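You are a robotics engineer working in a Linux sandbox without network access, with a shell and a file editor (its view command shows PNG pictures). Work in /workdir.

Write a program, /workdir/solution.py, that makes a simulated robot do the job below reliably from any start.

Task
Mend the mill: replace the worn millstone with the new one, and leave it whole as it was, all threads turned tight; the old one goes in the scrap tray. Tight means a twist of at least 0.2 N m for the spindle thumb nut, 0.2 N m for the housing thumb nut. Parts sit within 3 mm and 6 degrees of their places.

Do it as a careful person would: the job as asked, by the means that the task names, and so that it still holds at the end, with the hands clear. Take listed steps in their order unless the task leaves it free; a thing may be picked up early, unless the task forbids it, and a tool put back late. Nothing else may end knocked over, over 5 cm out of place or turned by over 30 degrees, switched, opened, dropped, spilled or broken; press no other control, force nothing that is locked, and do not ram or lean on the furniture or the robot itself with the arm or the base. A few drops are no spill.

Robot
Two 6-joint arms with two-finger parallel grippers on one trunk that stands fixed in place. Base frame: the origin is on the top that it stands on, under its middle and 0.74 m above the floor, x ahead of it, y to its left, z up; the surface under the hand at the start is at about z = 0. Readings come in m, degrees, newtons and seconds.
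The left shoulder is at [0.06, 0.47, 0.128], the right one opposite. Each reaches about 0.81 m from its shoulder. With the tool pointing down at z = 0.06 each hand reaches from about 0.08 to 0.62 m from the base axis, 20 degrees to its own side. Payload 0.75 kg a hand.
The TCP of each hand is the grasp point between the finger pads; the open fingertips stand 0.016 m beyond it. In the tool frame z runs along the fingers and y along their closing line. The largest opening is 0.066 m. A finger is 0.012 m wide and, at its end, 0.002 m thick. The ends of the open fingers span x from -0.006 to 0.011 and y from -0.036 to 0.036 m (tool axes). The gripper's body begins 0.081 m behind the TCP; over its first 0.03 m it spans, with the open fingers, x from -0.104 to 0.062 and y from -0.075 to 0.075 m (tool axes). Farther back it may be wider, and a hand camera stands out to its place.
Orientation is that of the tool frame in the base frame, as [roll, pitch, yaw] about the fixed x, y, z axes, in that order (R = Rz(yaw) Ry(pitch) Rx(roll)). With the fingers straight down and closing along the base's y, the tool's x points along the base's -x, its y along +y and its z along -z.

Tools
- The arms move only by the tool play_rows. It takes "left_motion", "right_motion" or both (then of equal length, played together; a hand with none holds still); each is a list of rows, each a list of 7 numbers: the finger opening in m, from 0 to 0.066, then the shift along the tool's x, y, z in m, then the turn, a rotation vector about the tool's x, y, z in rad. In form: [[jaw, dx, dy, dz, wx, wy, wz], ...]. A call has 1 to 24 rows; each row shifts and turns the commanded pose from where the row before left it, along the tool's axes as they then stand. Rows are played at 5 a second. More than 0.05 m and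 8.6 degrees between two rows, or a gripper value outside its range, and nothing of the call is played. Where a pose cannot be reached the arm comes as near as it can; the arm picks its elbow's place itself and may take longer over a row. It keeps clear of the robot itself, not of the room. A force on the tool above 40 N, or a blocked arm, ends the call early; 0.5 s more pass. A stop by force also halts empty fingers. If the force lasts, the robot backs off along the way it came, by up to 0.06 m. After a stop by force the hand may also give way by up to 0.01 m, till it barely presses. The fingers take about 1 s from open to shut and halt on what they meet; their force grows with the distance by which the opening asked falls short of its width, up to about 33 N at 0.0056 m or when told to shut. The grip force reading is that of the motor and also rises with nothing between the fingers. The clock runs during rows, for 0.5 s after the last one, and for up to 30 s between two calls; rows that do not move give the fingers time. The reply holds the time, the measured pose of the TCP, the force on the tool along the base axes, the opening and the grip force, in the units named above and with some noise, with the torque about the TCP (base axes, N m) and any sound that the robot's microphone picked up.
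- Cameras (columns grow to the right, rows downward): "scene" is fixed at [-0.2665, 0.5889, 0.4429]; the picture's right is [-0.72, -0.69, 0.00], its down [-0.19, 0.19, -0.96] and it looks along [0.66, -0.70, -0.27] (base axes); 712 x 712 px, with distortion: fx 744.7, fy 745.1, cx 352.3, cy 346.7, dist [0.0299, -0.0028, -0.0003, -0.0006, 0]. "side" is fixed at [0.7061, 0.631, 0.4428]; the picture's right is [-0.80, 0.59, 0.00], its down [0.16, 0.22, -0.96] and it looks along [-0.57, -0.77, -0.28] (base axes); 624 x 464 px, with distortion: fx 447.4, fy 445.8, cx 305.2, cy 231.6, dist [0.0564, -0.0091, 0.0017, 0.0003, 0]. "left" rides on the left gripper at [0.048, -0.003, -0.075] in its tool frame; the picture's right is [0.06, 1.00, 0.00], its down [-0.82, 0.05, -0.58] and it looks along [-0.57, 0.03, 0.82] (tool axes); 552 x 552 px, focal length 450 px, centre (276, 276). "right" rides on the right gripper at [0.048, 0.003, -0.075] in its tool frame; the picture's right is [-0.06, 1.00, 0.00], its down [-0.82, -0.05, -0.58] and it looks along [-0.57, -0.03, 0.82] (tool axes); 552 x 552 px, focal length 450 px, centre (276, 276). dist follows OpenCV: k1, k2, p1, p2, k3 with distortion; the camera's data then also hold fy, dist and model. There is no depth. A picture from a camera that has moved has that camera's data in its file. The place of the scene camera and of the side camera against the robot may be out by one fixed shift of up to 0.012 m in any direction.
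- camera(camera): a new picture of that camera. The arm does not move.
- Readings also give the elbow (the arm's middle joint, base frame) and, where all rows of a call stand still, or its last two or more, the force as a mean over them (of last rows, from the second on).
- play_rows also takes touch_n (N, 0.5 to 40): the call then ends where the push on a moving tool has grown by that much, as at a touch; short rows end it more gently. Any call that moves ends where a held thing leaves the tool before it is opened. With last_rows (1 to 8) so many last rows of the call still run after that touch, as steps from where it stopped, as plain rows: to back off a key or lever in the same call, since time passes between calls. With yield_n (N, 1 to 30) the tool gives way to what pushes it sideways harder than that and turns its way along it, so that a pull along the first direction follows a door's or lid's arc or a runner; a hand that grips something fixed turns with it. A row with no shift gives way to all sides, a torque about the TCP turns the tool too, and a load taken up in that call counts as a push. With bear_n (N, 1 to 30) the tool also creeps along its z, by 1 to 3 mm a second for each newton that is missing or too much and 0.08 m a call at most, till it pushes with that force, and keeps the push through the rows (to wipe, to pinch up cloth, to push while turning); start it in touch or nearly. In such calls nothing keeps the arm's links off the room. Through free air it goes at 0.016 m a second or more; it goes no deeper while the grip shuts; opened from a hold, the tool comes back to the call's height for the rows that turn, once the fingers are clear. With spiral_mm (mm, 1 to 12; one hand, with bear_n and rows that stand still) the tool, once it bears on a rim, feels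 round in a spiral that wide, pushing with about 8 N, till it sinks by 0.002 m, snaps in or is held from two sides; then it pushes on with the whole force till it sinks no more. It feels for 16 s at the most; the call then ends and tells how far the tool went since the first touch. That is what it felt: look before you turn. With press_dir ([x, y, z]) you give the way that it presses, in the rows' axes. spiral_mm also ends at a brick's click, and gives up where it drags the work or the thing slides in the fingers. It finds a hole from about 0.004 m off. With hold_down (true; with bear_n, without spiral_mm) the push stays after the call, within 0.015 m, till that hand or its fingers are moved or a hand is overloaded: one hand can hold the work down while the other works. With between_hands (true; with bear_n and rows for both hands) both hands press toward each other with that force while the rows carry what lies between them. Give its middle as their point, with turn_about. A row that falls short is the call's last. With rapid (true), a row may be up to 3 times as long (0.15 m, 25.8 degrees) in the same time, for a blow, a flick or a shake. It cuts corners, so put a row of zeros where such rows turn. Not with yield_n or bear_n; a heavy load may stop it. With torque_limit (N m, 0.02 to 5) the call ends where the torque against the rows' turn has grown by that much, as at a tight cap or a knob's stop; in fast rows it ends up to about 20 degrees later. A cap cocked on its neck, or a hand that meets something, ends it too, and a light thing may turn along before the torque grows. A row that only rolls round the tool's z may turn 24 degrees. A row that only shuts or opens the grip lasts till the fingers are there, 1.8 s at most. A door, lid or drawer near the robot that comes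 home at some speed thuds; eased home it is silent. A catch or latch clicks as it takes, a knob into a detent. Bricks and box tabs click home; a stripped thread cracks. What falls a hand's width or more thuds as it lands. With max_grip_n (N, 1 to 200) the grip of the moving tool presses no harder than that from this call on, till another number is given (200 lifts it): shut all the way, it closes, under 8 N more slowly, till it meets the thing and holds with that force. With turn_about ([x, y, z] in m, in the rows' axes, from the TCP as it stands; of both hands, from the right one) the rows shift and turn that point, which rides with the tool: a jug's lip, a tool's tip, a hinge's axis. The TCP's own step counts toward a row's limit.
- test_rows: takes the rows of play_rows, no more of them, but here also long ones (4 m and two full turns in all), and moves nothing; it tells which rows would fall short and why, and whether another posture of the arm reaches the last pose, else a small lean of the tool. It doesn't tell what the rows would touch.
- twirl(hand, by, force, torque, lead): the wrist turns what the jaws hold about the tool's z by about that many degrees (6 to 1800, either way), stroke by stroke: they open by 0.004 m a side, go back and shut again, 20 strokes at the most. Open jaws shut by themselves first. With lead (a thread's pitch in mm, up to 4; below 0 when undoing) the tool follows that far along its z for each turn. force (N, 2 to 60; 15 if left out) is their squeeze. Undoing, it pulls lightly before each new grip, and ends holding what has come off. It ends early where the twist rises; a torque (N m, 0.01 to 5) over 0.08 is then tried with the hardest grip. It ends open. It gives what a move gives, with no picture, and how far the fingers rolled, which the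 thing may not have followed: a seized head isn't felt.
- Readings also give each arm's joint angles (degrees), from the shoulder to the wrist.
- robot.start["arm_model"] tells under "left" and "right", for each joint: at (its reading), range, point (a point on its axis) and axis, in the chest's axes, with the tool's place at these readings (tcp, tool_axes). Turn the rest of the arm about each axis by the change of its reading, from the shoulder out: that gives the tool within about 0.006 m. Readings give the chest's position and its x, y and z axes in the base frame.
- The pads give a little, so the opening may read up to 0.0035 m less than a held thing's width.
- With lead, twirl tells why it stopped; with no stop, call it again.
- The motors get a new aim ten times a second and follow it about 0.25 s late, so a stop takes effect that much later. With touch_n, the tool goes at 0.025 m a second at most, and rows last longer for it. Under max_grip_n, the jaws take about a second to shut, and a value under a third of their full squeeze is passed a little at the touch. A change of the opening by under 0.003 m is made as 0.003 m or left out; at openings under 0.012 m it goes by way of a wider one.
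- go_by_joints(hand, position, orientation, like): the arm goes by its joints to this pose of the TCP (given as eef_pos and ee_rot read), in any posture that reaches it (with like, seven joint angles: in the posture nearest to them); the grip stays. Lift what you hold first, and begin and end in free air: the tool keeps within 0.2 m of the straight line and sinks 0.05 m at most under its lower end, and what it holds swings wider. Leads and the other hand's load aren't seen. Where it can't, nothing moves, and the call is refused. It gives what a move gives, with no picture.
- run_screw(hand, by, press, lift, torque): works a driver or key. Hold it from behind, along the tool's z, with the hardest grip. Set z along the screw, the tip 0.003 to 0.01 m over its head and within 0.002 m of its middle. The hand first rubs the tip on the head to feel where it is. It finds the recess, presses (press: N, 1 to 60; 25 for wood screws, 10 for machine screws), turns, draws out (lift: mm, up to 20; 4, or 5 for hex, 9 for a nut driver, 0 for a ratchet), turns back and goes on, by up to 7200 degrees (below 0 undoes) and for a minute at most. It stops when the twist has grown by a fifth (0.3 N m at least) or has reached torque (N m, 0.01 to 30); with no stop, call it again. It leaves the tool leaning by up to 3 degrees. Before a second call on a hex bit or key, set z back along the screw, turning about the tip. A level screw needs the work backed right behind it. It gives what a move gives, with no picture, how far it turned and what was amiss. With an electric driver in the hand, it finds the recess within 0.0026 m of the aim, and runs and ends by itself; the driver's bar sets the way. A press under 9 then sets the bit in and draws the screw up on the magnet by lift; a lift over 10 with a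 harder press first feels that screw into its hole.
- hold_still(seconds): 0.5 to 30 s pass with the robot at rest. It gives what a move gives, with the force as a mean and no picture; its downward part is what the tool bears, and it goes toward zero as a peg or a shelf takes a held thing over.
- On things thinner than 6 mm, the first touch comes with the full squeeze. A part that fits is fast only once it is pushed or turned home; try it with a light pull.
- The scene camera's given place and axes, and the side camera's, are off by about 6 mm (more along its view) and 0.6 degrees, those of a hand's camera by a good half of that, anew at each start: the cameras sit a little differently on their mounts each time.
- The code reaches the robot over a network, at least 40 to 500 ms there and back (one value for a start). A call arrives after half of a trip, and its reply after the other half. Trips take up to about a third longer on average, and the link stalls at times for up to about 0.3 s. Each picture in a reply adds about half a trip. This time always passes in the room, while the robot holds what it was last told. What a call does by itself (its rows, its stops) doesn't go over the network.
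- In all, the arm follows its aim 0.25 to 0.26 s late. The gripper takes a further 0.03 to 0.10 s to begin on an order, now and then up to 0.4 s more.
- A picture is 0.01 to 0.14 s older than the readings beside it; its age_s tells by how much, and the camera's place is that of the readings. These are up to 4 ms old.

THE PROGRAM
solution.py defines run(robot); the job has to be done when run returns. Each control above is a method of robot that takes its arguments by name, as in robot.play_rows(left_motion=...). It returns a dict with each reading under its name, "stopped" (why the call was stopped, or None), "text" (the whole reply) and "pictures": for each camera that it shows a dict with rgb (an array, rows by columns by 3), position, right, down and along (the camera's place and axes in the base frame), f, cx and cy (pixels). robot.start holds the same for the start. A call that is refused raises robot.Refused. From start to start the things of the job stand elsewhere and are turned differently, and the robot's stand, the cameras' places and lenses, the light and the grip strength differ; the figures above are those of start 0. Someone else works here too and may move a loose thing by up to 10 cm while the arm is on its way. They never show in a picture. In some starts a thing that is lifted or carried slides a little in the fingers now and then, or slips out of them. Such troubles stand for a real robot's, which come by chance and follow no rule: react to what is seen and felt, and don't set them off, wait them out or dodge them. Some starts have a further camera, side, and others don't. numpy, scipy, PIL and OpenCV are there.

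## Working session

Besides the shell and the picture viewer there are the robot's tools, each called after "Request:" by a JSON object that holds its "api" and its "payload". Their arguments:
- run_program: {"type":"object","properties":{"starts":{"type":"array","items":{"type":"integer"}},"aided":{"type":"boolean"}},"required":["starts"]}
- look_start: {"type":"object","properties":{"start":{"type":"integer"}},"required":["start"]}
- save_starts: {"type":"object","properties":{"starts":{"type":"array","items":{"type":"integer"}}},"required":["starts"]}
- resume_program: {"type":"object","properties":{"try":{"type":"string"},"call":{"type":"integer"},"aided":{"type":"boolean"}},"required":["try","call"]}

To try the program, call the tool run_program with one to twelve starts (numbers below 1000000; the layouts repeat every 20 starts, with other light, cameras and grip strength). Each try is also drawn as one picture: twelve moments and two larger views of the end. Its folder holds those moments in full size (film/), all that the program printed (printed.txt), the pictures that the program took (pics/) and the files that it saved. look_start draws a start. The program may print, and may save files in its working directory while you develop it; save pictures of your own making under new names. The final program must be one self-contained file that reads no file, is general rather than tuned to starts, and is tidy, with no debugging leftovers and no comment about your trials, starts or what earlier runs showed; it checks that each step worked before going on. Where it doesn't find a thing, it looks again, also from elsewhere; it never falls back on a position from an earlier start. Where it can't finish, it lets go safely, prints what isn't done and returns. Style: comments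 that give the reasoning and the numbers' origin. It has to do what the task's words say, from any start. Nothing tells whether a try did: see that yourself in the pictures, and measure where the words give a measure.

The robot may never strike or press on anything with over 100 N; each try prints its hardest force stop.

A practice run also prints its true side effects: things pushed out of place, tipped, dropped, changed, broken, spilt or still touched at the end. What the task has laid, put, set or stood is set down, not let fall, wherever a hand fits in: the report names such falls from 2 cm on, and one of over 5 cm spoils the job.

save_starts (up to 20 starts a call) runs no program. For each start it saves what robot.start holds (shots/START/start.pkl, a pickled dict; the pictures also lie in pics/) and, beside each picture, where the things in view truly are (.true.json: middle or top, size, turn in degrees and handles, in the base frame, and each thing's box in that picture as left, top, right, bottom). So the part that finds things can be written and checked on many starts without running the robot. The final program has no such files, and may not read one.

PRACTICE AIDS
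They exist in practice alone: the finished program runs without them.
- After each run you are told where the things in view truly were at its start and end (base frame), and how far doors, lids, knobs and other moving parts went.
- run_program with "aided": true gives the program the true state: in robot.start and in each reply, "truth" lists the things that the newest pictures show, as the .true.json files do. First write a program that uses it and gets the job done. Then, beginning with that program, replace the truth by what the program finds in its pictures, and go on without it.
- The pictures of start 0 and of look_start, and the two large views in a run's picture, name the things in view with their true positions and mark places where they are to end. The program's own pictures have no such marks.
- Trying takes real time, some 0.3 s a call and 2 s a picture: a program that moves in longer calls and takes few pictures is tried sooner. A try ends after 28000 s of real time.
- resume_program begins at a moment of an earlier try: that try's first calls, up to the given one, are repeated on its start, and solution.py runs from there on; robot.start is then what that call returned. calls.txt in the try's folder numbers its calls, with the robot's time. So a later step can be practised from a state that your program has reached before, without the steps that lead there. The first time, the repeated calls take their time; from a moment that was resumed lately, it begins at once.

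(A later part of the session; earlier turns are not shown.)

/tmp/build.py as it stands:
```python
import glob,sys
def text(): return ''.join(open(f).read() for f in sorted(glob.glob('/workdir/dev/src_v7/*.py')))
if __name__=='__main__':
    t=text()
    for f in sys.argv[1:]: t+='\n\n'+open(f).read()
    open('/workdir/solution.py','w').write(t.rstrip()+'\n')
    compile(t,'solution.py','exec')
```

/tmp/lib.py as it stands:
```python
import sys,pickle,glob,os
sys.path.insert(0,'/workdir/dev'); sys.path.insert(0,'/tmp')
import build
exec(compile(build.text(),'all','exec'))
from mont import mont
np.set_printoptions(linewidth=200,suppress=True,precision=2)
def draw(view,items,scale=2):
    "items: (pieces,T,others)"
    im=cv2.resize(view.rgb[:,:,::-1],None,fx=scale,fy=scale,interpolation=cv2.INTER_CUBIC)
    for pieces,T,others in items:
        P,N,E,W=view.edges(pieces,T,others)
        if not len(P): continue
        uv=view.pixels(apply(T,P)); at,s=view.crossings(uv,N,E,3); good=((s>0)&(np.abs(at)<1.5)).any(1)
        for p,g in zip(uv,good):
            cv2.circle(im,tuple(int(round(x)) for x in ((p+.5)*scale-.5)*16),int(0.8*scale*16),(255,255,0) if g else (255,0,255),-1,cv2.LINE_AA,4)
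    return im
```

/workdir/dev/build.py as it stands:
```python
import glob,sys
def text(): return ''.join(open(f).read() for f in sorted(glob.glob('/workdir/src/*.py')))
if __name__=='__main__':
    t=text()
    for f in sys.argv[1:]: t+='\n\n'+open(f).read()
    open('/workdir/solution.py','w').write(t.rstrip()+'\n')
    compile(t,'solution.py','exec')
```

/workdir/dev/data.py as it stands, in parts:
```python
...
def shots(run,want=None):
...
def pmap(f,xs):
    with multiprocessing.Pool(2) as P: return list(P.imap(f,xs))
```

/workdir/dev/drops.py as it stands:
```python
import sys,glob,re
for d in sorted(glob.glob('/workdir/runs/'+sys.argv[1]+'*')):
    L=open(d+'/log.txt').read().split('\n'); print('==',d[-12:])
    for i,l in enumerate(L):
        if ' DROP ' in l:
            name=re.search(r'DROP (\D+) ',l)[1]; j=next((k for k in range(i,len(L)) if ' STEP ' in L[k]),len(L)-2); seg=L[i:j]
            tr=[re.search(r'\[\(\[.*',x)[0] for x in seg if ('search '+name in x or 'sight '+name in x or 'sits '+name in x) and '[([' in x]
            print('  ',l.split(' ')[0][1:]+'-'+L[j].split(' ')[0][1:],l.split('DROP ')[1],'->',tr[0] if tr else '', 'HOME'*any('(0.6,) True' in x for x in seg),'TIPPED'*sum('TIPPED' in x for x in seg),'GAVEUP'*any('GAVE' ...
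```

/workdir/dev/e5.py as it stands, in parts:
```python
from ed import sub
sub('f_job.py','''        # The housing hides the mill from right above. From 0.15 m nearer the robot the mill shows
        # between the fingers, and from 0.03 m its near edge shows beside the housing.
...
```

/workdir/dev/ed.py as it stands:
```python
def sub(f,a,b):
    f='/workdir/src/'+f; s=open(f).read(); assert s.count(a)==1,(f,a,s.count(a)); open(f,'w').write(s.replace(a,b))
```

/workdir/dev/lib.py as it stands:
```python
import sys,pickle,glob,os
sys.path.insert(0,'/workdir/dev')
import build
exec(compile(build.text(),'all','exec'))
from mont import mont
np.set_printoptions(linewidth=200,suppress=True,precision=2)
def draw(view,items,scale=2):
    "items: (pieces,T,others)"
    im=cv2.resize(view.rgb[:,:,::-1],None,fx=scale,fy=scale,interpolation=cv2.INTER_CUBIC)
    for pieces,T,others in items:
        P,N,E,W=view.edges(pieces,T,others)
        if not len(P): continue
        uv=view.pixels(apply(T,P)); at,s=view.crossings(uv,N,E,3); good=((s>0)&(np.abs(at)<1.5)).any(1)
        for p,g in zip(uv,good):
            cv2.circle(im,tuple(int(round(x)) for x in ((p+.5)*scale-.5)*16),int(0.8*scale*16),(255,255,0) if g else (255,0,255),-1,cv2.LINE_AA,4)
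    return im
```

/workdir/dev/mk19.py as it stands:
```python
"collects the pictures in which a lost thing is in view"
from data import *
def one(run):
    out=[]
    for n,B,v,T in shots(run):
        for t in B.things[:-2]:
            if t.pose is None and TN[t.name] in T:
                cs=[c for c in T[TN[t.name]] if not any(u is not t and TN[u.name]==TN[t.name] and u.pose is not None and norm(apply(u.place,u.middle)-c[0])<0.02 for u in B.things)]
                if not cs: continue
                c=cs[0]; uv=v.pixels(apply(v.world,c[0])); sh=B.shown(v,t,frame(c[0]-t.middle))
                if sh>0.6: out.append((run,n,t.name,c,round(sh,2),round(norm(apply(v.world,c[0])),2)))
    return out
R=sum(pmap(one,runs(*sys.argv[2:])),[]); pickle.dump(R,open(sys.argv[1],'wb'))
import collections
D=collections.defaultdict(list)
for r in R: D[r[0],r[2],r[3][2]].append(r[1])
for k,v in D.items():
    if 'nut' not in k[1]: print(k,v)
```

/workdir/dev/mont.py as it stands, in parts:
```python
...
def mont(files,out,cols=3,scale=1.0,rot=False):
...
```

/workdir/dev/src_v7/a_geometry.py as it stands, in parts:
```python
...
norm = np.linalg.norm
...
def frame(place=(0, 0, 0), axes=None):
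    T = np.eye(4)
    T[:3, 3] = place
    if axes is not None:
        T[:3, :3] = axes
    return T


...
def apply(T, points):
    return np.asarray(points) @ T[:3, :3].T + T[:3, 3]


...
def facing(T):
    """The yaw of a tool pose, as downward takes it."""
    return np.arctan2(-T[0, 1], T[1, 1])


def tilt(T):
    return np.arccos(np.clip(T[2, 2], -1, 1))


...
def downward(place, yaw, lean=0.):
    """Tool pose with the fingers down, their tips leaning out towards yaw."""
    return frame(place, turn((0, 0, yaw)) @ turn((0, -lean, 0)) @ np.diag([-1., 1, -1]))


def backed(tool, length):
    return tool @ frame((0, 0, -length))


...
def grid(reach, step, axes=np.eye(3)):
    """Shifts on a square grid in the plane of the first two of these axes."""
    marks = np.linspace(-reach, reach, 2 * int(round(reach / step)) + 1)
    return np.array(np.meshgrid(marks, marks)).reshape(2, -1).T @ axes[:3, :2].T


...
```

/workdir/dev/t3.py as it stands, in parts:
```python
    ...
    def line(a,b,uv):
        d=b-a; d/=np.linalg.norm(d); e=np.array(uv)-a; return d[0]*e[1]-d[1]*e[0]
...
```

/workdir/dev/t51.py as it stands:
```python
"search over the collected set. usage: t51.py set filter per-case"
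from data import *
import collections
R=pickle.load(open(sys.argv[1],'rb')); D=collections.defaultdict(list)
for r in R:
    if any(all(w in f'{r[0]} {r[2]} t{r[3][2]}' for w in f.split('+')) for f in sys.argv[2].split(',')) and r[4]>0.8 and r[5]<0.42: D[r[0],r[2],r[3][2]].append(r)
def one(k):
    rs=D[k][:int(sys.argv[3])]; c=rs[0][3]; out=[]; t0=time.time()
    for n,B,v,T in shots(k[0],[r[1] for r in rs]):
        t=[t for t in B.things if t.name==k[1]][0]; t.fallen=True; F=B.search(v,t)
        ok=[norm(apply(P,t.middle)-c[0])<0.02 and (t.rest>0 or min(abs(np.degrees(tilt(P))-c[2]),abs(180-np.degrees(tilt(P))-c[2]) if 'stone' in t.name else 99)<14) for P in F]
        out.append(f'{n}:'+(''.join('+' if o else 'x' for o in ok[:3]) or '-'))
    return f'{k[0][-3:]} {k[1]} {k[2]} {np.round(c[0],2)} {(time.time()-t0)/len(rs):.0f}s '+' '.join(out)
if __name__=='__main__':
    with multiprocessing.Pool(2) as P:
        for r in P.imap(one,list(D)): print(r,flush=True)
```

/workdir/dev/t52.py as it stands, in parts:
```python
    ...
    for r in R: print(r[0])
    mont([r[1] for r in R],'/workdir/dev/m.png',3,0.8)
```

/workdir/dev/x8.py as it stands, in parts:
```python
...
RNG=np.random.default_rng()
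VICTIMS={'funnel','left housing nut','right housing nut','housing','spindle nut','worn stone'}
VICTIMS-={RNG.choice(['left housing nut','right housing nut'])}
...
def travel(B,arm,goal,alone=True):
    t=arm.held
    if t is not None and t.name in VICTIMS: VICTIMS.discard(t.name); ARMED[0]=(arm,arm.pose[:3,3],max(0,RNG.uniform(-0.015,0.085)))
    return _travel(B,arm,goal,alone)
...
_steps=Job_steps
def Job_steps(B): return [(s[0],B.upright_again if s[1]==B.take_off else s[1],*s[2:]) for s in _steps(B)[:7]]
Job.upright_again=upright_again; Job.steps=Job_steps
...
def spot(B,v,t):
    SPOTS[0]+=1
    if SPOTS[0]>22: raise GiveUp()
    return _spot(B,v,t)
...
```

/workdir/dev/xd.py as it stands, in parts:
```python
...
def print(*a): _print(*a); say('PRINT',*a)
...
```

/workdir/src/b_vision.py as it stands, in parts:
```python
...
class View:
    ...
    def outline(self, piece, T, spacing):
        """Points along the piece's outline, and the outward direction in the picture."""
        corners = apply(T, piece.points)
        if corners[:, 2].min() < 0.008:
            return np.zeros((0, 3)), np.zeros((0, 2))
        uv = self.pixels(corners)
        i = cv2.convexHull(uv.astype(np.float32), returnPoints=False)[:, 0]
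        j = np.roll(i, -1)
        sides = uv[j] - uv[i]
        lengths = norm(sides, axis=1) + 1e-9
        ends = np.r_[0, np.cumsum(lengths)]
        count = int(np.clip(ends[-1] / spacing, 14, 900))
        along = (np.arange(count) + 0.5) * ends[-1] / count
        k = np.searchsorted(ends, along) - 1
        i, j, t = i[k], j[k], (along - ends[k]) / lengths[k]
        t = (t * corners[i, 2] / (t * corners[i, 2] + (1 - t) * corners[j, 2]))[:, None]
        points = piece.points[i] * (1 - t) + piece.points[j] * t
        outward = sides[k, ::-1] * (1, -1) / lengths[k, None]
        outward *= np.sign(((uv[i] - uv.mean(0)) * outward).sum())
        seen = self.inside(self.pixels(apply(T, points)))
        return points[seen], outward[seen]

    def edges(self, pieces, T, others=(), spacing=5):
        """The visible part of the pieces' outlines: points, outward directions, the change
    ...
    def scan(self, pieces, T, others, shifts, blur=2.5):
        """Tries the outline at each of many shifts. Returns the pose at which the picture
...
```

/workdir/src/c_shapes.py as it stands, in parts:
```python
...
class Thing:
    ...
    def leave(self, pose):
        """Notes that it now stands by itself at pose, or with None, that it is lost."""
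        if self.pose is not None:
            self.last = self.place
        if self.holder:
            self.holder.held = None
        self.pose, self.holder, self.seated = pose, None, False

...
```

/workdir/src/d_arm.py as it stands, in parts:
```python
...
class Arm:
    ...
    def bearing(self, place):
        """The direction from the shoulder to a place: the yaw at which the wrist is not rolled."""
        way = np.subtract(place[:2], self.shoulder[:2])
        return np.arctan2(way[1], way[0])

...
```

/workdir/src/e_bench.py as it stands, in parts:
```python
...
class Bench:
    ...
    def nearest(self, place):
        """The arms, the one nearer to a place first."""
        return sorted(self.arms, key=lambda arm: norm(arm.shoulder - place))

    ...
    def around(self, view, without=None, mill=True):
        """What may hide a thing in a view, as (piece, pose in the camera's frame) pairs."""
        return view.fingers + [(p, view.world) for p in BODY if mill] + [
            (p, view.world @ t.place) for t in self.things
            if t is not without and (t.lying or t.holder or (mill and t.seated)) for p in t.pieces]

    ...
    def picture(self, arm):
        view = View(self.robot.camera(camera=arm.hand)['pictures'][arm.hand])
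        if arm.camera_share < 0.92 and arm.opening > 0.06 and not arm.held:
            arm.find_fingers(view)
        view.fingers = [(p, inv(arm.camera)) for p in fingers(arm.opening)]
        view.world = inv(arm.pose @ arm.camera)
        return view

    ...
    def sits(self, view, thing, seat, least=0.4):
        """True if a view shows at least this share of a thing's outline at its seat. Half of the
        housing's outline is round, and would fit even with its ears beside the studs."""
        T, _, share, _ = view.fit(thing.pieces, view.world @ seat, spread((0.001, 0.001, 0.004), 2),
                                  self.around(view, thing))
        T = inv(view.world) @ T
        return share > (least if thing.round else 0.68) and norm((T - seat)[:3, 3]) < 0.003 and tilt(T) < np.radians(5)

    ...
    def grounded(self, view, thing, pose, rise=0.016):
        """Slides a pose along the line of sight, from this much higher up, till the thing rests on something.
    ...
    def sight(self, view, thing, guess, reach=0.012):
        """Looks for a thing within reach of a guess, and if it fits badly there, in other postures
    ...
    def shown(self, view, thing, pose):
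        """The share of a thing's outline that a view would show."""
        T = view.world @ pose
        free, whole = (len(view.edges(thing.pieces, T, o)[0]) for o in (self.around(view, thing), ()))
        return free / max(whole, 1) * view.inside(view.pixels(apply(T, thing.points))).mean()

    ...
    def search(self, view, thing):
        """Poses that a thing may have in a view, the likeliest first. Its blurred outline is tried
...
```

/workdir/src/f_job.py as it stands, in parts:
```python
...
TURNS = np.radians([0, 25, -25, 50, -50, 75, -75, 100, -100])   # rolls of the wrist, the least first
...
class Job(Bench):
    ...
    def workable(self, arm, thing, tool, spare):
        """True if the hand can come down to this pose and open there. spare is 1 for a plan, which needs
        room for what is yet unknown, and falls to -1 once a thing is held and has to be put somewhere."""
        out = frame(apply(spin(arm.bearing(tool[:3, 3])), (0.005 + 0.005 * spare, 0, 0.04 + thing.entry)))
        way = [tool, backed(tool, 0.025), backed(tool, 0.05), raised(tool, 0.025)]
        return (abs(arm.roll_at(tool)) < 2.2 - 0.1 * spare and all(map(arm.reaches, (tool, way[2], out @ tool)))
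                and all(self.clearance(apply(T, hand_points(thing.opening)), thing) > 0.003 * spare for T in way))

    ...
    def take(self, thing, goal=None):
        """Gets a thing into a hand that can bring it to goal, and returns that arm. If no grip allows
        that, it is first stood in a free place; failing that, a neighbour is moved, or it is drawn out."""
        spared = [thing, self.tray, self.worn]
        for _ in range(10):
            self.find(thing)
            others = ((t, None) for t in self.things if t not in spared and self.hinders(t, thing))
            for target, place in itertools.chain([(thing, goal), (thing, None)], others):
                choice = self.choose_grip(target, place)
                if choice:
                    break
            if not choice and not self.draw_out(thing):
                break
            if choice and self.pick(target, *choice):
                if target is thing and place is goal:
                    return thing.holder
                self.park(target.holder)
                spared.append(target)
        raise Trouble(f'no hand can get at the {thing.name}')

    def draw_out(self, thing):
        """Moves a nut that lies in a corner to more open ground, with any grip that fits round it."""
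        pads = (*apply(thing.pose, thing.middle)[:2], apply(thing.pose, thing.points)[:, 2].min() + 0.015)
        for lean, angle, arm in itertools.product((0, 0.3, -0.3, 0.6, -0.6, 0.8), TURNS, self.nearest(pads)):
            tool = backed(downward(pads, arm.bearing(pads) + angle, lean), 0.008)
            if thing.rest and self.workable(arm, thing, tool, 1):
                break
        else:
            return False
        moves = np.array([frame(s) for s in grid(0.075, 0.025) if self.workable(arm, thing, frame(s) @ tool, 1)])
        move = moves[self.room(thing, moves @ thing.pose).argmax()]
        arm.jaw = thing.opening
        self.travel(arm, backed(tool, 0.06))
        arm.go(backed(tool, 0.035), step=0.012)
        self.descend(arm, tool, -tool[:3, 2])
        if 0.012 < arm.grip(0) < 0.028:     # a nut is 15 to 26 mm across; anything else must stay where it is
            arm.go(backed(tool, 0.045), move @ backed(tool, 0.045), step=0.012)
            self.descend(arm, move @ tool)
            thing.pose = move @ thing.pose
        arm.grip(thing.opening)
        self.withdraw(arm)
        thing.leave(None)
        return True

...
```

```bash
cd /workdir/dev && cat xd.py
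```

```text
import sys,traceback
sys.path.insert(0,'/workdir/dev')
import harness
RB=[None]; STEP=[0]; RESUME=None
def say(*a): RB[0].say(*a)
_print=print
def print(*a): _print(*a); say('PRINT',*a)
def err(T,U):
    d=gap(T,U); return np.r_[d[:3]*1e3,np.degrees(d[3:])]
def tr(key): return [(t['centre'],t.get('yaw'),t.get('tilt')) for t in RB[0].truth or [] if key and key in t['name'] and 'centre' in t] or ''
TN={'funnel':'funnel','left housing nut':'housing thumb','right housing nut':'housing thumb','housing':'stone housing','spindle nut':'spindle','worn stone':'worn','new stone':'new','scrap tray':'tray'}
def hook(cls,name,after):
    f=getattr(cls,name)
    def g(self,*a,**k):
        before=self.pose if cls is Arm else None
        r=f(self,*a,**k); after(self,before,r,*a,**k); return r
    setattr(cls,name,g)
def _go(a,before,r,*G,**k):
    extra=''
    if a.held is not None and a.held.seat is not None:
        d=err(a.pose@a.held.pose,a.held.seat)
        if np.abs(d[:2]).max()<12: extra=f'vs seat {np.round(d[:3],1)}'
    say('go',a.hand[0],np.round(G[-1][:3,3]*1e3),'err',np.round(err(a.pose,G[-1]),1),'F',a.reply[a.hand+'_contact_force'],a.opening,'T' if k.get('touch_n') else 'L' if k.get('loaded') else '',extra,r[:60])
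def _roll(a,before,r,to,*_,**k):
    p=a.pose; say('roll',a.hand[0],to,'->',round(a.rolled,1),np.round(p[:3,3]*1e3,1),'F',a.reply[a.hand+'_contact_force'],'M',a.reply[a.hand+'_moment'][2],a.opening,a.reply[a.hand+'_finger_force'],r[:60])
def _grip(a,before,r,o): say('grip',a.hand[0],o,r,a.reply[a.hand+'_finger_force'],np.round(err(a.pose,before),1))
hook(Arm,'go',_go); hook(Arm,'roll',_roll); hook(Arm,'grip',_grip); hook(Arm,'torque',lambda a,b,r: say('torque',round(r,3)))
FITS=[]
_fit=View.fit
def fit(v,*a,**k):
    r=_fit(v,*a,**k); FITS.append(r); return r
View.fit=fit
hook(Bench,'sight_held',lambda B,_,r,*a: setattr(B,'_held',r))
_look=Bench.look
def look(B,a,*args,**k):
    p=a.pose; g=a.held.pose if a.held else None; t=a.held; FITS.clear()
    try: v=_look(B,a,*args,**k)
    finally: B.step=STEP[0]; RB[0].state('bench',B)
    say('look',a.hand[0],v.mill,round(FITS[-1][2],2),FITS[-1][3],np.round(err(a.pose,p),1),*((t.name,round(B._held,2),np.round(err(t.pose,g),1),'at',np.round(t.place[:3,3]*1e3,1),'tilt',np.round(np.degrees(t.place[:2,2]),1),tr(TN[t.name])) if t and t.pose is not None else ()))
    return v
Bench.look=look
QUIET=[0]
def _sight(B,_,r,view,thing,*a,**k):
    if not QUIET[0]: say('sight',thing.name,np.round(r[0][:3,3]*1e3,1),round(np.degrees(heading(r[0])),1),'tilt',round(np.degrees(tilt(r[0]))),'share',round(r[1],2),tr(TN[thing.name]))
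hook(Bench,'sight',_sight)
_search=Bench.search
def search(B,view,t):
    QUIET[0]=1; F=_search(B,view,t); QUIET[0]=0
    say('search',t.name,*[np.round(np.r_[P[:3,3]*1e3,np.degrees(heading(P)),np.degrees(tilt(P))]) for P in F[:4]],tr(TN[t.name])); return F
Bench.search=search
hook(Bench,'search_mill',lambda B,_,r,a,v: (say('search_mill',r is not None,round(a.camera_share,2),np.round(inv(a.stand)[:3,3]*1e3,1),np.round([f[2] for f in FITS[-6:]],2)),RB[0].state('bench',B)))
hook(Bench,'sits',lambda B,_,r,v,t,seat,*a: say('sits',t.name,a,r,round(FITS[-1][2],2),np.round(err(inv(v.world)@FITS[-1][0],seat),1),tr(TN[t.name])))
hook(Job,'tighten',lambda B,_,r,a,t: say('TIGHTEN',t.name,round(r,3)))
hook(Job,'choose_grip',lambda B,_,r,t,g=None: say('choose',t.name,g is not None,r and (r[0].hand,round(np.degrees(wrap(facing(t.pose@r[1])-r[0].bearing(t.pose[:3,3])))),round(180-np.degrees(tilt(t.pose@r[1]))),round(180-np.degrees(tilt(r[1]))))))
_attempt=Job.attempt
def attempt(B,step,*things):
    names=[s[1:] for s in Job_steps(B)]; STEP[0]=names.index((step,*things)) if (step,*things) in names else 99
    say('STEP',STEP[0],step.__name__,[t.name for t in things]); return _attempt(B,step,*things)
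Job.attempt=attempt; Job_steps=Job.steps
def glob_one(run):
    import glob; return glob.glob('/workdir/runs/'+run+'*')[0]
def restore(run,n,R):
    O=harness.load(run,n,R); B=Job.__new__(Job)
    class Fake: start=harness.read(glob_one('005_start0'))[0][2]
    Job.__init__(B,Fake); B.robot=R
    for k,v in O.__dict__.items():
        if isinstance(v,(np.ndarray,float,int,set)): setattr(B,k,v)
    m={id(o):t for o,t in zip(O.things,B.things)}
    for a,o in zip(B.arms,O.arms):
        a.__dict__.update(o.__dict__); a.held=m.get(id(o.held))
    for o in O.things:
        t=m[id(o)]; t.pose,t.seated=o.pose,o.seated; t.holder=B.arms[O.arms.index(o.holder)] if o.holder else None
        for k in('taken','tight','last','fallen'):
            if hasattr(o,k): setattr(t,k,getattr(o,k))
    return B
_run=run
def run(robot):
    R=RB[0]=harness.Rob(robot,globals())
    try:
        if RESUME:
            B=restore(*RESUME[:2],R); Job.steps=lambda s: Job_steps(s)[B.step:B.step+RESUME[2]]; Job.__init__=lambda s,r: s.__dict__.update(B.__dict__)
        _run(R)
    except Exception: traceback.print_exc(); say(traceback.format_exc())
```

```bash
cd /workdir/dev && python3 - <<'E'
from ed import sub
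sub('f_job.py','''        for lean, angle, arm in itertools.product((0, 0.3, -0.3, 0.6, -0.6, 0.8), TURNS, self.nearest(pads)):
            tool = backed(downward(pads, arm.bearing(pads) + angle, lean), 0.008)
            if thing.rest and self.workable(arm, thing, tool, 1):
                break
        else:
            return False
        moves = np.array([frame(s) for s in grid(0.075, 0.025) if self.workable(arm, thing, frame(s) @ tool, 1)])
''','''        for spare, lean, angle, arm in itertools.product((1, 0), (0, 0.3, -0.3, 0.6, -0.6, 0.8),
                                                         (*TURNS, *TURNS + TURNS[1] / 2), self.nearest(pads)):
            tool = backed(downward(pads, arm.bearing(pads) + angle, lean), 0.008)
            if thing.rest and self.workable(arm, thing, tool, spare):
                break
        else:
            return False
        moves = np.array([frame(s) for s in grid(0.075, 0.025) if self.workable(arm, thing, frame(s) @ tool, spare)])
''')
E
cat > t53.py <<'E'
from data import *
for n,B,v,T in shots('019_start136',[174,176]):
    t=B.nuts[1]
    if t.pose is None: continue
    def travel(arm,goal,alone=True): print('travel',arm.hand,np.round(goal[:3,3],3),np.degrees(facing(goal)),180-np.degrees(tilt(goal))); raise SystemExit
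    B.travel=travel; t0=time.time()
    try: print(B.draw_out(t))
    finally: print(time.time()-t0)
E
export OMP_NUM_THREADS=1; python3 t53.py; awk 'length>120{print FILENAME": "FNR": "length}' ../src/*.py; (timeout 500 python3 mock.py 0 1 2 3 4 5 20 21 22 23 24 26 40 41 42 43 44 45 60 61 62 63 2>&1 | cut -c1-260)
```

```text
travel right [ 0.05 -0.16  0.1 ] 91.26380032006932 0.0
1.5501537322998047
../src/e_bench.py: 220: 121
0 ok 411 
1 ok 411 
2 ok 408 
3 ok 408 
4 ok 409 
5 ok 409 
20 ok 457 <slip funnel [0.08 0.37] 0.0> <slip new stone [-0.15  0.05] 0.0>
21 ok 462 <slip left housing nut [-0.01  0.14] 0.0> <slip right housing nut [ 0.17 -0.4 ] 0.0> <slip housing [0.06 0.21] 0.0>
22 ok 439 <slip new stone [-0.05  0.18] 0.0>
23 ok 478 <slip funnel [-0.03 -0.39] 0.0> <slip left housing nut [-0.03  0.13] 0.0> <slip spindle nut [ 0.14 -0.31] 0.0>
24 ok 440 <slip left housing nut [0.06 0.25] 0.0>
26 ok 495 <slip right housing nut [ 0.18 -0.36] 0.0> <slip spindle nut [-0.04  0.12] 0.0> <slip left housing nut [0.01 0.37] 0.0>
40 ok 477 <slip left housing nut [-0.04  0.17] 0.0> <slip funnel [0.09 0.47] 0.0>
41 ok 459 <slip left housing nut [0.07 0.23] 1.0>
42 ok 539 <slip housing [-0.11 -0.26] 0.5> <slip new stone [-0.02  0.29] 0.5> <slip left housing nut [0.16 0.31] 1.0>
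43 ok 508 <slip funnel [-0.06 -0.34] 0.0> <slip right housing nut [ 0.08 -0.35] 3.1> <slip housing [-0.05 -0.16] 0.2>
44 ok 461 <slip funnel [-0.07 -0.37] 0.2> <slip funnel [-0.04 -0.38] 0.0>
45 ok 507 <slip right housing nut [-0.04 -0.17] 3.1> <slip right housing nut [ 0.15 -0.34] 3.1> <slip right housing nut [ 0.14 -0.26] 0.0>
60 ok 550 <slip funnel [0.13 0.38] 0.2> <slip left housing nut [-0.06  0.23] 1.6> <moved new stone [-0.11  0.08]> <moved funnel [0.15 0.46]> <slip funnel [0.04 0.17] 0.0>
61 ok 606 <slip funnel [0.1  0.36] 0.5> <slip left housing nut [-0.12  0.26] 3.1> <slip housing [-0.01  0.21] 0.5> <moved spindle nut [-0.02  0.44]> <moved housing [0.02 0.28]> <moved funnel [0.1  0.32]>
62 ok 472 <slip funnel [-0.08 -0.38] 0.2> <slip spindle nut [ 0.09 -0.15] 0.0>
63 ok 562 <slip right housing nut [ 0.12 -0.32] 1.0> <moved spindle nut [ 0.06 -0.34]> <slip spindle nut [ 0.07 -0.15] 1.6> <slip spindle nut [ 0.07 -0.11] 1.6> <moved spindle nut [ 0.08 -0.31]>
```

```bash
cd /workdir/dev && python3 - <<'E'
from ed import sub
sub('e_bench.py','''        return share > (least if thing.round else 0.68) and norm((T - seat)[:3, 3]) < 0.003 and tilt(T) < np.radians(5)''',
'''        return share > (least if thing.round else 0.68) and norm((T - seat)[:3, 3]) < 0.003 and tilt(T) < 0.087''')
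E
awk 'length>120{print FILENAME": "FNR": "length": "$0}' ../src/*.py
sed -e "s/^VICTIMS=.*/VICTIMS={'funnel'}/" -e "s/_steps(B)\[:7\]/_steps(B)[:2]/" -e "s/RNG.uniform(-0.015,0.085)/RNG.uniform(0.0,0.14)/" -e "s/SPOTS\[0\]>22/SPOTS[0]>30/" x8.py > x9.py; cd ..; python3 dev/build.py dev/xd.py dev/x9.py
```

```text
../src/e_bench.py: 220: 121:             starts = [view.scan(thing.pieces, view.world @ self.grounded(view, thing, T), others, shifts) for T in poses]
```

Request:
{"api": "run_program", "payload": {"starts": [132,133,135,137], "aided": true}}

```text
start 132: the program ran to its end; ended at 187 s after 74 calls; force stops 0; side effects: none; picture: runs/020_start132/film.png
truly, at the start (base frame, m): new millstone middle [0.184, 0.246, 0.024], turned -35.0 degrees; stone housing middle [0.315, 0.065, 0.13], turned -90.0 degrees; mill funnel middle [0.315, 0.065, 0.185], turned -90.0 degrees; spindle thumb nut middle [0.315, 0.065, 0.132], turned -90.0 degrees; housing thumb nut middle [0.315, 0.141, 0.115], turned -90.0 degrees; housing thumb nut middle [0.315, -0.011, 0.115], turned -90.0 degrees; scrap tray top [0.385, -0.165, 0.018], turned -90.0 degrees; flour mill base middle [0.304, 0.065, 0.075], turned -90.0 degrees; mill work board middle [0.325, 0.065, 0.007], turned -90.0 degrees; scrap tray middle [0.385, -0.165, 0.028], turned -90.0 degrees
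truly, at the end (base frame, m): new millstone middle [0.184, 0.246, 0.024], turned -35.0 degrees; stone housing middle [0.315, 0.065, 0.13], turned -90.0 degrees; mill funnel middle [0.416, 0.445, 0.05], turned -5.0 degrees; housing thumb nut middle [0.315, 0.141, 0.115], turned -90.0 degrees; housing thumb nut middle [0.315, -0.011, 0.115], turned -90.0 degrees; scrap tray top [0.385, -0.165, 0.018], turned -90.0 degrees; scrap tray middle [0.385, -0.165, 0.028], turned -90.0 degrees; flour mill base middle [0.303, 0.065, 0.075], turned -90.0 degrees; mill work board middle [0.325, 0.065, 0.007], turned -90.0 degrees
Trouble: the funnel slipped out of the fingers.
The mill is mended.

start 133: the program ran to its end; ended at 412 s after 113 calls; force stops 0; side effects: none; picture: runs/020_start133/film.png
truly, at the start (base frame, m): new millstone middle [0.216, 0.241, 0.024], turned -128.0 degrees; stone housing middle [0.315, -0.035, 0.13], turned -90.0 degrees; mill funnel middle [0.315, -0.035, 0.185], turned -90.0 degrees; spindle thumb nut middle [0.315, -0.035, 0.132], turned -90.0 degrees; housing thumb nut middle [0.315, 0.041, 0.115], turned -90.0 degrees; housing thumb nut middle [0.315, -0.111, 0.115], turned -90.0 degrees; scrap tray top [0.385, -0.265, 0.018], turned -90.0 degrees; scrap tray middle [0.385, -0.265, 0.028], turned -90.0 degrees
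truly, at the end (base frame, m): new millstone middle [0.216, 0.241, 0.024], turned -128.0 degrees; stone housing middle [0.315, -0.035, 0.13], turned -90.0 degrees; mill funnel middle [0.285, -0.408, 0.05], turned -155.0 degrees; spindle thumb nut middle [0.315, -0.035, 0.132], turned -90.0 degrees; housing thumb nut middle [0.315, 0.041, 0.115], turned -90.0 degrees; housing thumb nut middle [0.315, -0.111, 0.115], turned -90.0 degrees; worn millstone middle [0.315, -0.035, 0.113], turned -90.0 degrees; scrap tray top [0.386, -0.257, 0.018], turned -90.0 degrees; scrap tray middle [0.386, -0.257, 0.028], turned -90.0 degrees; flour mill base middle [0.304, -0.035, 0.075], turned -90.0 degrees
Trouble: the funnel slipped out of the fingers.
Trouble: the funnel did not stay where it was put.
The mill is mended.

start 135: the program ran to its end; ended at 299 s after 108 calls; force stops 0; side effects: none; picture: runs/020_start135/film.png
truly, at the start (base frame, m): new millstone middle [0.198, 0.212, 0.024], turned -23.0 degrees; stone housing middle [0.315, -0.035, 0.13], turned -90.0 degrees; mill funnel middle [0.315, -0.035, 0.185], turned -90.0 degrees; spindle thumb nut middle [0.315, -0.035, 0.132], turned -90.0 degrees; housing thumb nut middle [0.315, 0.041, 0.115], turned -90.0 degrees; housing thumb nut middle [0.315, -0.111, 0.115], turned -90.0 degrees; scrap tray top [0.385, -0.265, 0.018], turned -90.0 degrees; flour mill base middle [0.304, -0.035, 0.075], turned -90.0 degrees; mill work board middle [0.325, -0.035, 0.007], turned -90.0 degrees; scrap tray middle [0.385, -0.265, 0.028], turned -90.0 degrees
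truly, at the end (base frame, m): new millstone middle [0.198, 0.212, 0.024], turned -23.0 degrees; stone housing middle [0.315, -0.035, 0.13], turned -90.0 degrees; mill funnel middle [0.129, -0.203, 0.033], turned -113.0 degrees; spindle thumb nut middle [0.315, -0.035, 0.132], turned -90.0 degrees; housing thumb nut middle [0.315, 0.041, 0.115], turned -90.0 degrees; housing thumb nut middle [0.315, -0.111, 0.115], turned -90.0 degrees; scrap tray top [0.391, -0.268, 0.018], turned -90.0 degrees; scrap tray middle [0.391, -0.268, 0.028], turned -90.0 degrees
Trouble: the funnel slipped out of the fingers.
Trouble: no hand can get at the funnel.
Trouble: no hand can get at the funnel.
Trouble: no hand can get at the funnel.
Trouble: no hand can get at the funnel.
GAVE UP ['funnel']
The mill is mended.

start 137: the program ran to its end; ended at 391 s after 125 calls; force stops 0; side effects: none; picture: runs/020_start137/film.png
truly, at the start (base frame, m): new millstone middle [0.229, 0.245, 0.024], turned 151.0 degrees; stone housing middle [0.315, 0.065, 0.13], turned -90.0 degrees; mill funnel middle [0.315, 0.065, 0.185], turned -90.0 degrees; spindle thumb nut middle [0.315, 0.065, 0.132], turned -90.0 degrees; housing thumb nut middle [0.315, 0.141, 0.115], turned -90.0 degrees; housing thumb nut middle [0.315, -0.011, 0.115], turned -90.0 degrees; flour mill base middle [0.304, 0.065, 0.075], turned -90.0 degrees; mill work board middle [0.325, 0.065, 0.007], turned -90.0 degrees; mill leaflet middle [0.596, 0.108, 0.133], turned -90.0 degrees; scrap tray middle [0.385, -0.165, 0.028], turned -90.0 degrees
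truly, at the end (base frame, m): new millstone middle [0.229, 0.245, 0.024], turned 151.0 degrees; stone housing middle [0.315, 0.065, 0.13], turned -90.0 degrees; mill funnel middle [0.426, 0.444, 0.05], turned -15.0 degrees; housing thumb nut middle [0.315, 0.141, 0.115], turned -90.0 degrees; housing thumb nut middle [0.315, -0.011, 0.115], turned -90.0 degrees; scrap tray middle [0.385, -0.165, 0.028], turned -90.0 degrees; flour mill base middle [0.304, 0.065, 0.075], turned -90.0 degrees; mill work board middle [0.325, 0.065, 0.007], turned -90.0 degrees
Trouble: the funnel slipped out of the fingers.
Trouble: the funnel did not stay where it was put.
The mill is mended.
```

```bash
cd /workdir/dev && python3 drops.py 020 | cut -c1-190; for s in 133 135 137; do echo == $s; grep -v "\] go \|\] roll \|search new\|search scrap" ../runs/020_start$s/log.txt | sed -n '/DROP/,$p' | sed 's/ r[0-9]*\]/]/' | grep -v "look . \(True\|False\) [0-9.]* [0-9]* \[[^]]*\]$" | cut -c1-215 | head -38; done
```

```text
== 020_start132
   35-73 funnel 109 [ 32. 125. 196.] -> [([0.319, 0.265, 0.048], -51.0, 57)]  TIPPED  troubles 0 searches 2
== 020_start133
   34-112 funnel 74 [ -3. -90. 193.] -> [([0.208, -0.25, 0.05], -14.0, 180)]  TIPPED  troubles 1 searches 9
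== 020_start135
   35-107 funnel 76 [-11. -95. 191.] -> [([0.129, -0.203, 0.033], -113.0, 58)]  TIPPEDTIPPEDTIPPEDTIPPED GAVEUP troubles 4 searches 3
== 020_start137
   35-122 funnel 61 [ 17.  70. 188.] -> [([0.448, 0.182, 0.05], -75.0, 180)]  TIPPED  troubles 1 searches 4
== 133
[34 68s] DROP funnel 74 [ -3. -90. 193.]
[35 70s] PRINT Trouble: the funnel slipped out of the fingers.
[43 85s] sits funnel (0.6,) False 0.12 [-0.4  0.   0.4 -0.3 -1.3  0.1] [([0.208, -0.25, 0.05], -14.0, 180)]
[43 85s] search funnel [([0.208, -0.25, 0.05], -14.0, 180)]
[46 121s] search funnel [([0.208, -0.25, 0.05], -14.0, 180)]
[48 147s] search funnel [ 65. 133.  29.  -2.  58.] [([0.208, -0.25, 0.05], -14.0, 180)]
[50 172s] sight funnel [ 69.  114.3  27.5] -2.1 tilt 61 share 0.32 [([0.208, -0.25, 0.05], -14.0, 180)]
[53 179s] search funnel [-107. -215.   85.  -81.  180.] [([0.208, -0.25, 0.05], -14.0, 180)]
[55 204s] sight funnel [-106.6 -215.1   84.9] -134.2 tilt 180 share 0.98 [([0.208, -0.25, 0.05], -14.0, 180)]
[57 206s] choose funnel False ('right', -68, 45, 135)
[59 209s] sight funnel [-107.5 -215.5   84.5] 103.1 tilt 180 share 0.93 [([0.208, -0.25, 0.05], -14.0, 180)]
[61 211s] sight funnel [-107.5 -215.3   84.5] 96.3 tilt 180 share 0.82 [([0.208, -0.25, 0.05], -14.0, 180)]
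[64 218s] grip r 0 0.0487 32.8 [-1.2  0.5 -0.  -0.  -0.   0.2]
[67 221s] look r False 0.0 0 [ 0.  0. -0.  0.  0. -0.] funnel 0.76 [-0.9  0.4 -0.8  0.3 -0.2  0.2] at [-108.  -215.4  110.2] tilt [-0.4 -0.5] [([0.207, -0.251, 0.076], -14.0, 180)]
[70 228s] look r False 0.0 0 [ 0.  0.  0. -0.  0.  0.] funnel 0.46 [ 0.4 -0.8  0.3 -0.4 -0.5 -0.5] at [  61.3 -370.5  103.7] tilt [26.6 50.4] [([0.393, -0.373, 0.108], -86.0, 85)]
[73 235s] grip r 0.066 0.0656 0.1 [ 0.1 -0.  -0.  -0.   0.   0. ]
[75 237s] sight funnel [  60.4 -381.3   57.3] -130.4 tilt 83 share 0.0 [([0.393, -0.378, 0.047], -91.0, 58)]
[75 237s] PRINT Trouble: the funnel did not stay where it was put.
[84 259s] search funnel [([0.393, -0.378, 0.047], -91.0, 58)]
[86 285s] search funnel [([0.393, -0.378, 0.047], -91.0, 58)]
[89 313s] search funnel [([0.393, -0.378, 0.047], -91.0, 58)]
[91 338s] search funnel [([0.393, -0.378, 0.047], -91.0, 58)]
[93 361s] search funnel [  64. -371.   29.    1.   58.] [([0.393, -0.378, 0.047], -91.0, 58)]
[95 381s] sight funnel [  64.2 -369.3   27.3] 0.5 tilt 58 share 0.78 [([0.393, -0.378, 0.047], -91.0, 58)]
[95 381s] TIPPED funnel
[95 381s] choose funnel False ('right', 51, 49, 9)
[97 386s] sight funnel [  64.1 -369.9   27.2] 0.5 tilt 57 share 0.82 [([0.393, -0.378, 0.047], -91.0, 58)]
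[99 388s] sight funnel [  64.  -370.3   27.2] 0.5 tilt 58 share 0.79 [([0.393, -0.378, 0.047], -91.0, 58)]
[102 394s] grip r 0 0.0008 32.9 [-0.5 -0.4 -0.1 -0.1 -0.  -0.1]
[105 398s] look r False 0.0 0 [ 0. -0. -0. -0.  0.  0.] funnel 0.73 [-0.7 -1.3 -0.9  0.6 -0.5 -0.1] at [  64.2 -370.8   44. ] tilt [21.8 43.1] [([0.393, -0.378, 0.064], -91.0, 58)]
[107 402s] look r False 0.0 0 [ 0.  0. -0. -0.  0. -0.] funnel 0.74 [ 0.4 -0.2 -0.2  0.1  0.3 -0.3] at [ -28.6 -380.6   62.4] tilt [-0.9  0. ] [([0.286, -0.415, 0.098], -151.0, 1)]
[110 408s] grip r 0.02 0.0198 0.0 [-0.9  1.1 -2.4  0.4  0.3  0.1]
[112 410s] sight funnel [ -29.6 -373.5   13.9] -47.4 tilt 0 share 0.88 [([0.285, -0.408, 0.05], -155.0, 0)]
[112 410s] STEP 99 stand_back []
[113 412s] PRINT The mill is mended.
== 135
[35 75s] DROP funnel 76 [-11. -95. 191.]
[36 76s] PRINT Trouble: the funnel slipped out of the fingers.
[44 93s] sits funnel (0.6,) False 0.1 [-0.1 -0.3 -2.9 -0.2  1.1 -0. ] [([0.129, -0.203, 0.033], -113.0, 58)]
[44 93s] search funnel [([0.129, -0.203, 0.033], -113.0, 58)]
[47 125s] search funnel [([0.129, -0.203, 0.033], -113.0, 58)]
[47 125s] sight new stone [-116.5  247.1   15.2] 0.0 tilt 0 share 0.91 [([0.198, 0.212, 0.024], -23.0, 0)]
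[49 152s] search funnel [64. 72. 29. -2. 57.] [([0.129, -0.203, 0.033], -113.0, 58)]
[51 179s] sight funnel [46.5 51.  26. ] -1.8 tilt 45 share 0.7 [([0.129, -0.203, 0.033], -113.0, 58)]
[56 190s] TIPPED funnel
[56 190s] choose funnel False None
[56 190s] choose funnel False None
[56 190s] DRAW funnel False [ -17. -176.  190.]
[56 190s] PRINT Trouble: no hand can get at the funnel.
[65 211s] sight new stone [-116.5  247.    15.1] 0.0 tilt 0 share 0.93 [([0.198, 0.212, 0.024], -23.0, 0)]
[72 222s] TIPPED funnel
[72 222s] choose funnel False None
[72 222s] choose funnel False None
[72 222s] DRAW funnel False [ -17. -176.  190.]
[72 222s] PRINT Trouble: no hand can get at the funnel.
[81 244s] sight new stone [-116.7  247.1   15.2] 0.0 tilt 0 share 0.89 [([0.198, 0.212, 0.024], -23.0, 0)]
[88 254s] TIPPED funnel
[88 254s] choose funnel False None
[88 254s] choose funnel False None
[88 254s] DRAW funnel False [ -17. -176.  190.]
[88 254s] PRINT Trouble: no hand can get at the funnel.
[97 276s] sight new stone [-116.8  247.1   15.2] 0.0 tilt 0 share 0.95 [([0.198, 0.212, 0.024], -23.0, 0)]
[104 287s] TIPPED funnel
[104 287s] choose funnel False None
[104 287s] choose funnel False None
[104 287s] DRAW funnel False [ -17. -176.  190.]
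[104 287s] PRINT Trouble: no hand can get at the funnel.
[104 287s] PRINT GAVE UP ['funnel']
[107 294s] STEP 99 stand_back []
[108 299s] PRINT The mill is mended.
== 137
[35 89s] DROP funnel 61 [ 17.  70. 188.]
[36 91s] PRINT Trouble: the funnel slipped out of the fingers.
[44 112s] sits funnel (0.6,) False 0.09 [ 0.   0.2  0.3 -0.9  0.3 -0. ] [([0.448, 0.182, 0.05], -75.0, 180)]
[44 112s] search funnel [  62. -262.   34.   -2.   58.] [([0.448, 0.182, 0.05], -75.0, 180)]
[47 148s] sight funnel [  65.8 -256.7   33.8] -2.2 tilt 60 share 0.36 [([0.448, 0.182, 0.05], -75.0, 180)]
[50 157s] search funnel [135. 117.  86. 103. 180.] [([0.448, 0.182, 0.05], -75.0, 180)]
[52 184s] sight funnel [134.1 117.4  84.6] -57.1 tilt 180 share 0.94 [([0.448, 0.182, 0.05], -75.0, 180)]
[52 184s] sight new stone [-85.9 180.6  15.1] -0.0 tilt 0 share 0.93 [([0.229, 0.245, 0.024], 151.0, 0)]
[57 194s] sight new stone [-86.1 177.8  14.9] -0.0 tilt 0 share 0.72 [([0.229, 0.245, 0.024], 151.0, 0)]
[59 198s] choose funnel False ('left', 98, 45, 135)
[62 207s] sight funnel [133.6 116.9  85.7] 145.1 tilt 180 share 0.91 [([0.448, 0.182, 0.05], -75.0, 180)]
[64 210s] sight funnel [133.9 116.9  85.7] 17.2 tilt 180 share 0.87 [([0.448, 0.182, 0.05], -75.0, 180)]
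[67 218s] grip l 0 0.0475 32.6 [-0.6 -0.  -0.8 -0.1 -0.  -0.2]
[70 223s] look l True 1.0 66 [-0.2 -0.5 -0.2 -0.   0.  -0. ] funnel 0.73 [ 0.5 -0.  -0.7 -0.1  0.2 -0.3] at [131.  117.6 106.2] tilt [-0.7  0. ] [([0.445, 0.183, 0.071], -75.0, 179)]
[73 231s] look l False 0.0 0 [-0.   0.2  0.4  0.1 -0.   0. ] funnel 0.46 [-0.3 -0.1  0.3  0.1 -0.1  0. ] at [129.8 340.4 105.1] tilt [55.1 14.9] [([0.478, 0.415, 0.107], -70.0, 85)]
[76 240s] grip l 0.066 0.066 0.1 [-0.2  0.3 -0.2 -0.3 -0.1  0.1]
[78 242s] sight funnel [131.4 330.5  59.2] -104.3 tilt 83 share 0.0 [([0.486, 0.413, 0.044], -68.0, 73)]
[78 242s] PRINT Trouble: the funnel did not stay where it was put.
[86 266s] search funnel [([0.486, 0.413, 0.044], -68.0, 73)]
[86 266s] sight new stone [-86.  180.8  15.1] -0.0 tilt 0 share 0.92 [([0.229, 0.245, 0.024], 151.0, 0)]
[88 293s] search funnel [143. 344.  29.  22.  75.] [([0.486, 0.413, 0.044], -68.0, 73)]
[90 318s] sight funnel [137.6 344.   34.3] 22.7 tilt 74 share 1.0 [([0.486, 0.413, 0.044], -68.0, 73)]
[93 325s] sight new stone [-85.9 178.3  14.9] -0.0 tilt 0 share 0.69 [([0.229, 0.245, 0.024], 151.0, 0)]
[95 328s] TIPPED funnel
[95 328s] choose funnel False ('left', 11, 32, 45)
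[98 336s] sight funnel [136.7 344.8  33.9] 22.6 tilt 73 share 0.82 [([0.486, 0.413, 0.044], -68.0, 73)]
[100 340s] sight funnel [137.6 344.3  33.2] 22.5 tilt 73 share 0.91 [([0.486, 0.413, 0.044], -68.0, 73)]
[102 344s] play_rows {'touch_n': 12} | stopped in row 2 (left hand): the force on the tool changed by as much as was asked; the commanded pose now lies on the row's line, as far along as the tool got
[112 363s] grip l 0 0.0031 32.4 [-0.1  0.1 -0.4  0.2 -0.1 -0.1]
[115 367s] look l False 0.0 0 [-0. -0. -0. -0.  0.  0.] funnel 0.36 [ 4.  -0.4 -4.2 -1.5  2.8  0. ] at [136.7 346.4  55.9] tilt [55.5  3.5] [([0.485, 0.414, 0.063], -63.0, 71)]
[117 373s] look l False 0.0 0 [ 0.  0. -0. -0.  0. -0.] funnel 0.29 [0. 0. 0. 0. 0. 0.] at [101.3 379.4  63.1] tilt [-0.7  0.6] [([0.419, 0.446, 0.098], -3.0, 9)]
[120 381s] grip l 0.02 0.0196 0.0 [-2.7  0.3 -5.5 -0.5  0.9  0.3]
[122 383s] sight funnel [112.1 379.2  14. ] 52.9 tilt 0 share 0.86 [([0.426, 0.444, 0.05], -15.0, 0)]
[122 383s] STEP 99 stand_back []
[123 386s] grip l 0.0316 0.0316 0.0 [-0.4 -0.2  0.  -0.1  0.2 -0.1]
[125 391s] PRINT The mill is mended.
```

```bash
cd /workdir/dev && cat > t54.py <<'E'
from data import *
def one(arg):
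    run,name,n=arg.split(':')
    for n,B,v,T in shots(run,[int(n)]):
        t=[t for t in B.things if t.name.startswith(name)][0]; t.fallen=True
        F=B.search(v,t); oth=B.around(v,t)
        for P in F: print(arg,np.round(P[:3,3]*1e3),np.round(P[:3,2],2),B.sight(v,t,P)[1],B.shown(v,t,P),len(v.edges(t.pieces,v.world@P,oth)[0]))
        return draw(v,[(t.pieces,v.world@P,oth) for P in F[:1]],1)
R=pmap(one,sys.argv[1:]); mont(R,'/workdir/dev/m.png',2,0.9)
E
export OMP_NUM_THREADS=1; python3 t54.py 020_start135:funnel:49 020_start135:funnel:51 020_start133:funnel:48 020_start137:funnel:44
```

```text
020_start137:funnel:44 [  62. -262.   34.] [0.85 0.   0.53] 0.7040169133192388 0.7155172413793104 83
020_start135:funnel:49 [64. 72. 29.] [0.84 0.   0.54] 0.6579476861167002 0.6299212598425197 80
020_start133:funnel:48 [ 65. 133.  29.] [0.85 0.   0.53] 0.5434782608695652 0.78125 100
```

View /workdir/dev/m.png

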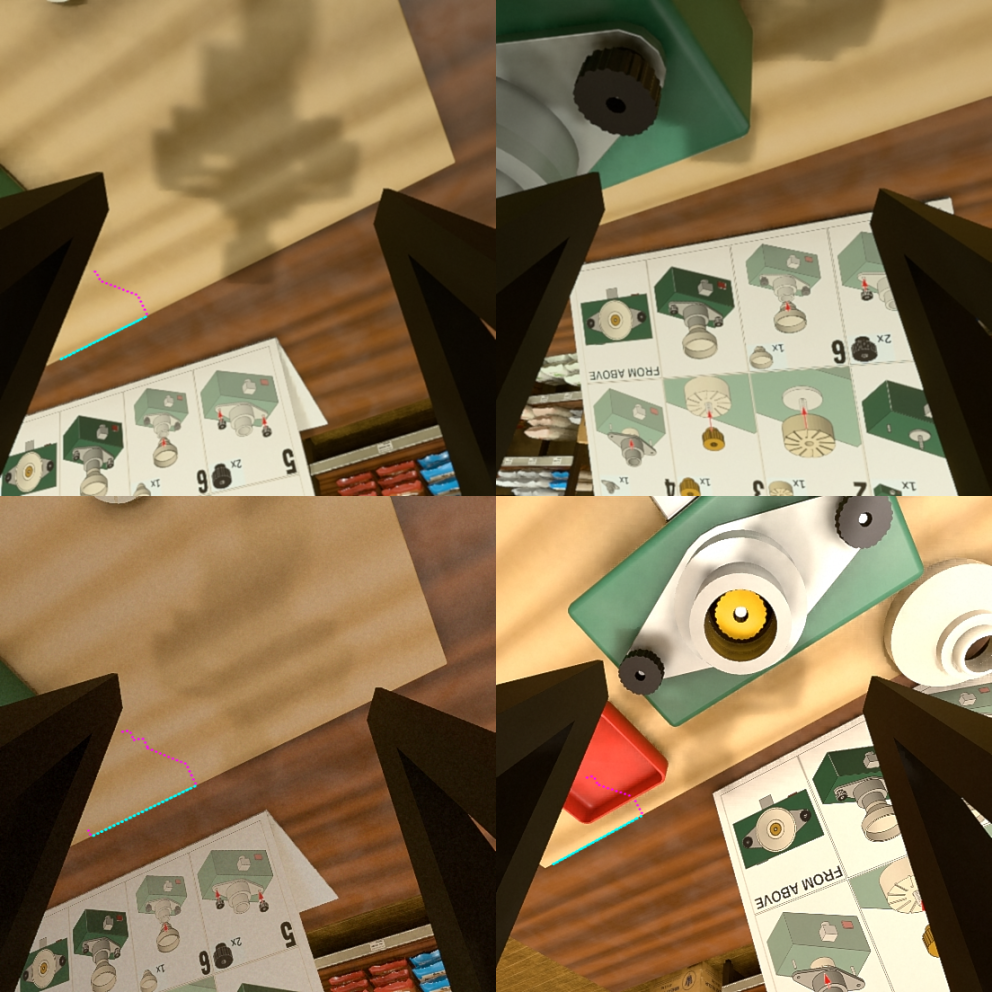

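```bash
cd /workdir/dev && python3 - <<'E'
from ed import sub
sub('b_vision.py','''        """Points along the piece's outline, and the outward direction in the picture."""
        corners = apply(T, piece.points)
        if corners[:, 2].min() < 0.008:
''','''        """Points along the piece's outline, and the outward direction in the picture.
        A flat piece seen edge on is left out: it would fit any straight line."""
        corners = apply(T, piece.points)
        if corners[:, 2].min() < 0.008 or (piece.planes is None and abs(corners[0] @ T[:3, 2]) < 0.12 * corners[0, 2]):
''')
sub('e_bench.py','''            starts = [view.scan(thing.pieces, view.world @ self.grounded(view, thing, T), others, shifts) for T in poses]
''','''            starts = [view.scan(thing.pieces, view.world @ self.grounded(view, thing, T), others, shifts)
                      for T in poses]
''')
sub('f_job.py','''                spared.append(target)
        raise''','''                spared.append(target)
        if thing.lying:     # it may have been seen amiss
            thing.leave(None)
        raise''')
E
export OMP_NUM_THREADS=1; python3 t54.py 020_start135:funnel:49 020_start135:funnel:51 020_start133:funnel:48 020_start137:funnel:44; python3 mk19.py set20.pkl 020; timeout 400 python3 t51.py set20.pkl "funnel" 4
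```

```text
('020_start132', 'funnel', 57) [41, 46, 48]
('020_start133', 'funnel', 180) [53, 55]
('020_start133', 'funnel', 58) [78, 91, 93, 95]
('020_start137', 'funnel', 180) [38, 41, 44, 50, 52]
('020_start137', 'funnel', 73) [83, 90]
132 funnel 57 [0.   0.2  0.05] 23s 48:+
133 funnel 180 [-0.11 -0.22  0.05] 22s 53:+ 55:+
133 funnel 58 [ 0.08 -0.34  0.05] 21s 91:+ 93:++ 95:+
137 funnel 180 [0.13 0.12 0.05] 20s 52:+
137 funnel 73 [0.17 0.35 0.04] 21s 90:+++
```

```bash
cd /workdir && sed -e "s/^VICTIMS={'funnel',/VICTIMS={/" -e "s/RNG.uniform(-0.015,0.085)/RNG.uniform(-0.015,0.12)/" dev/x8.py > dev/x10.py && python3 dev/build.py dev/xd.py dev/x10.py
```

```text
(no output)
```

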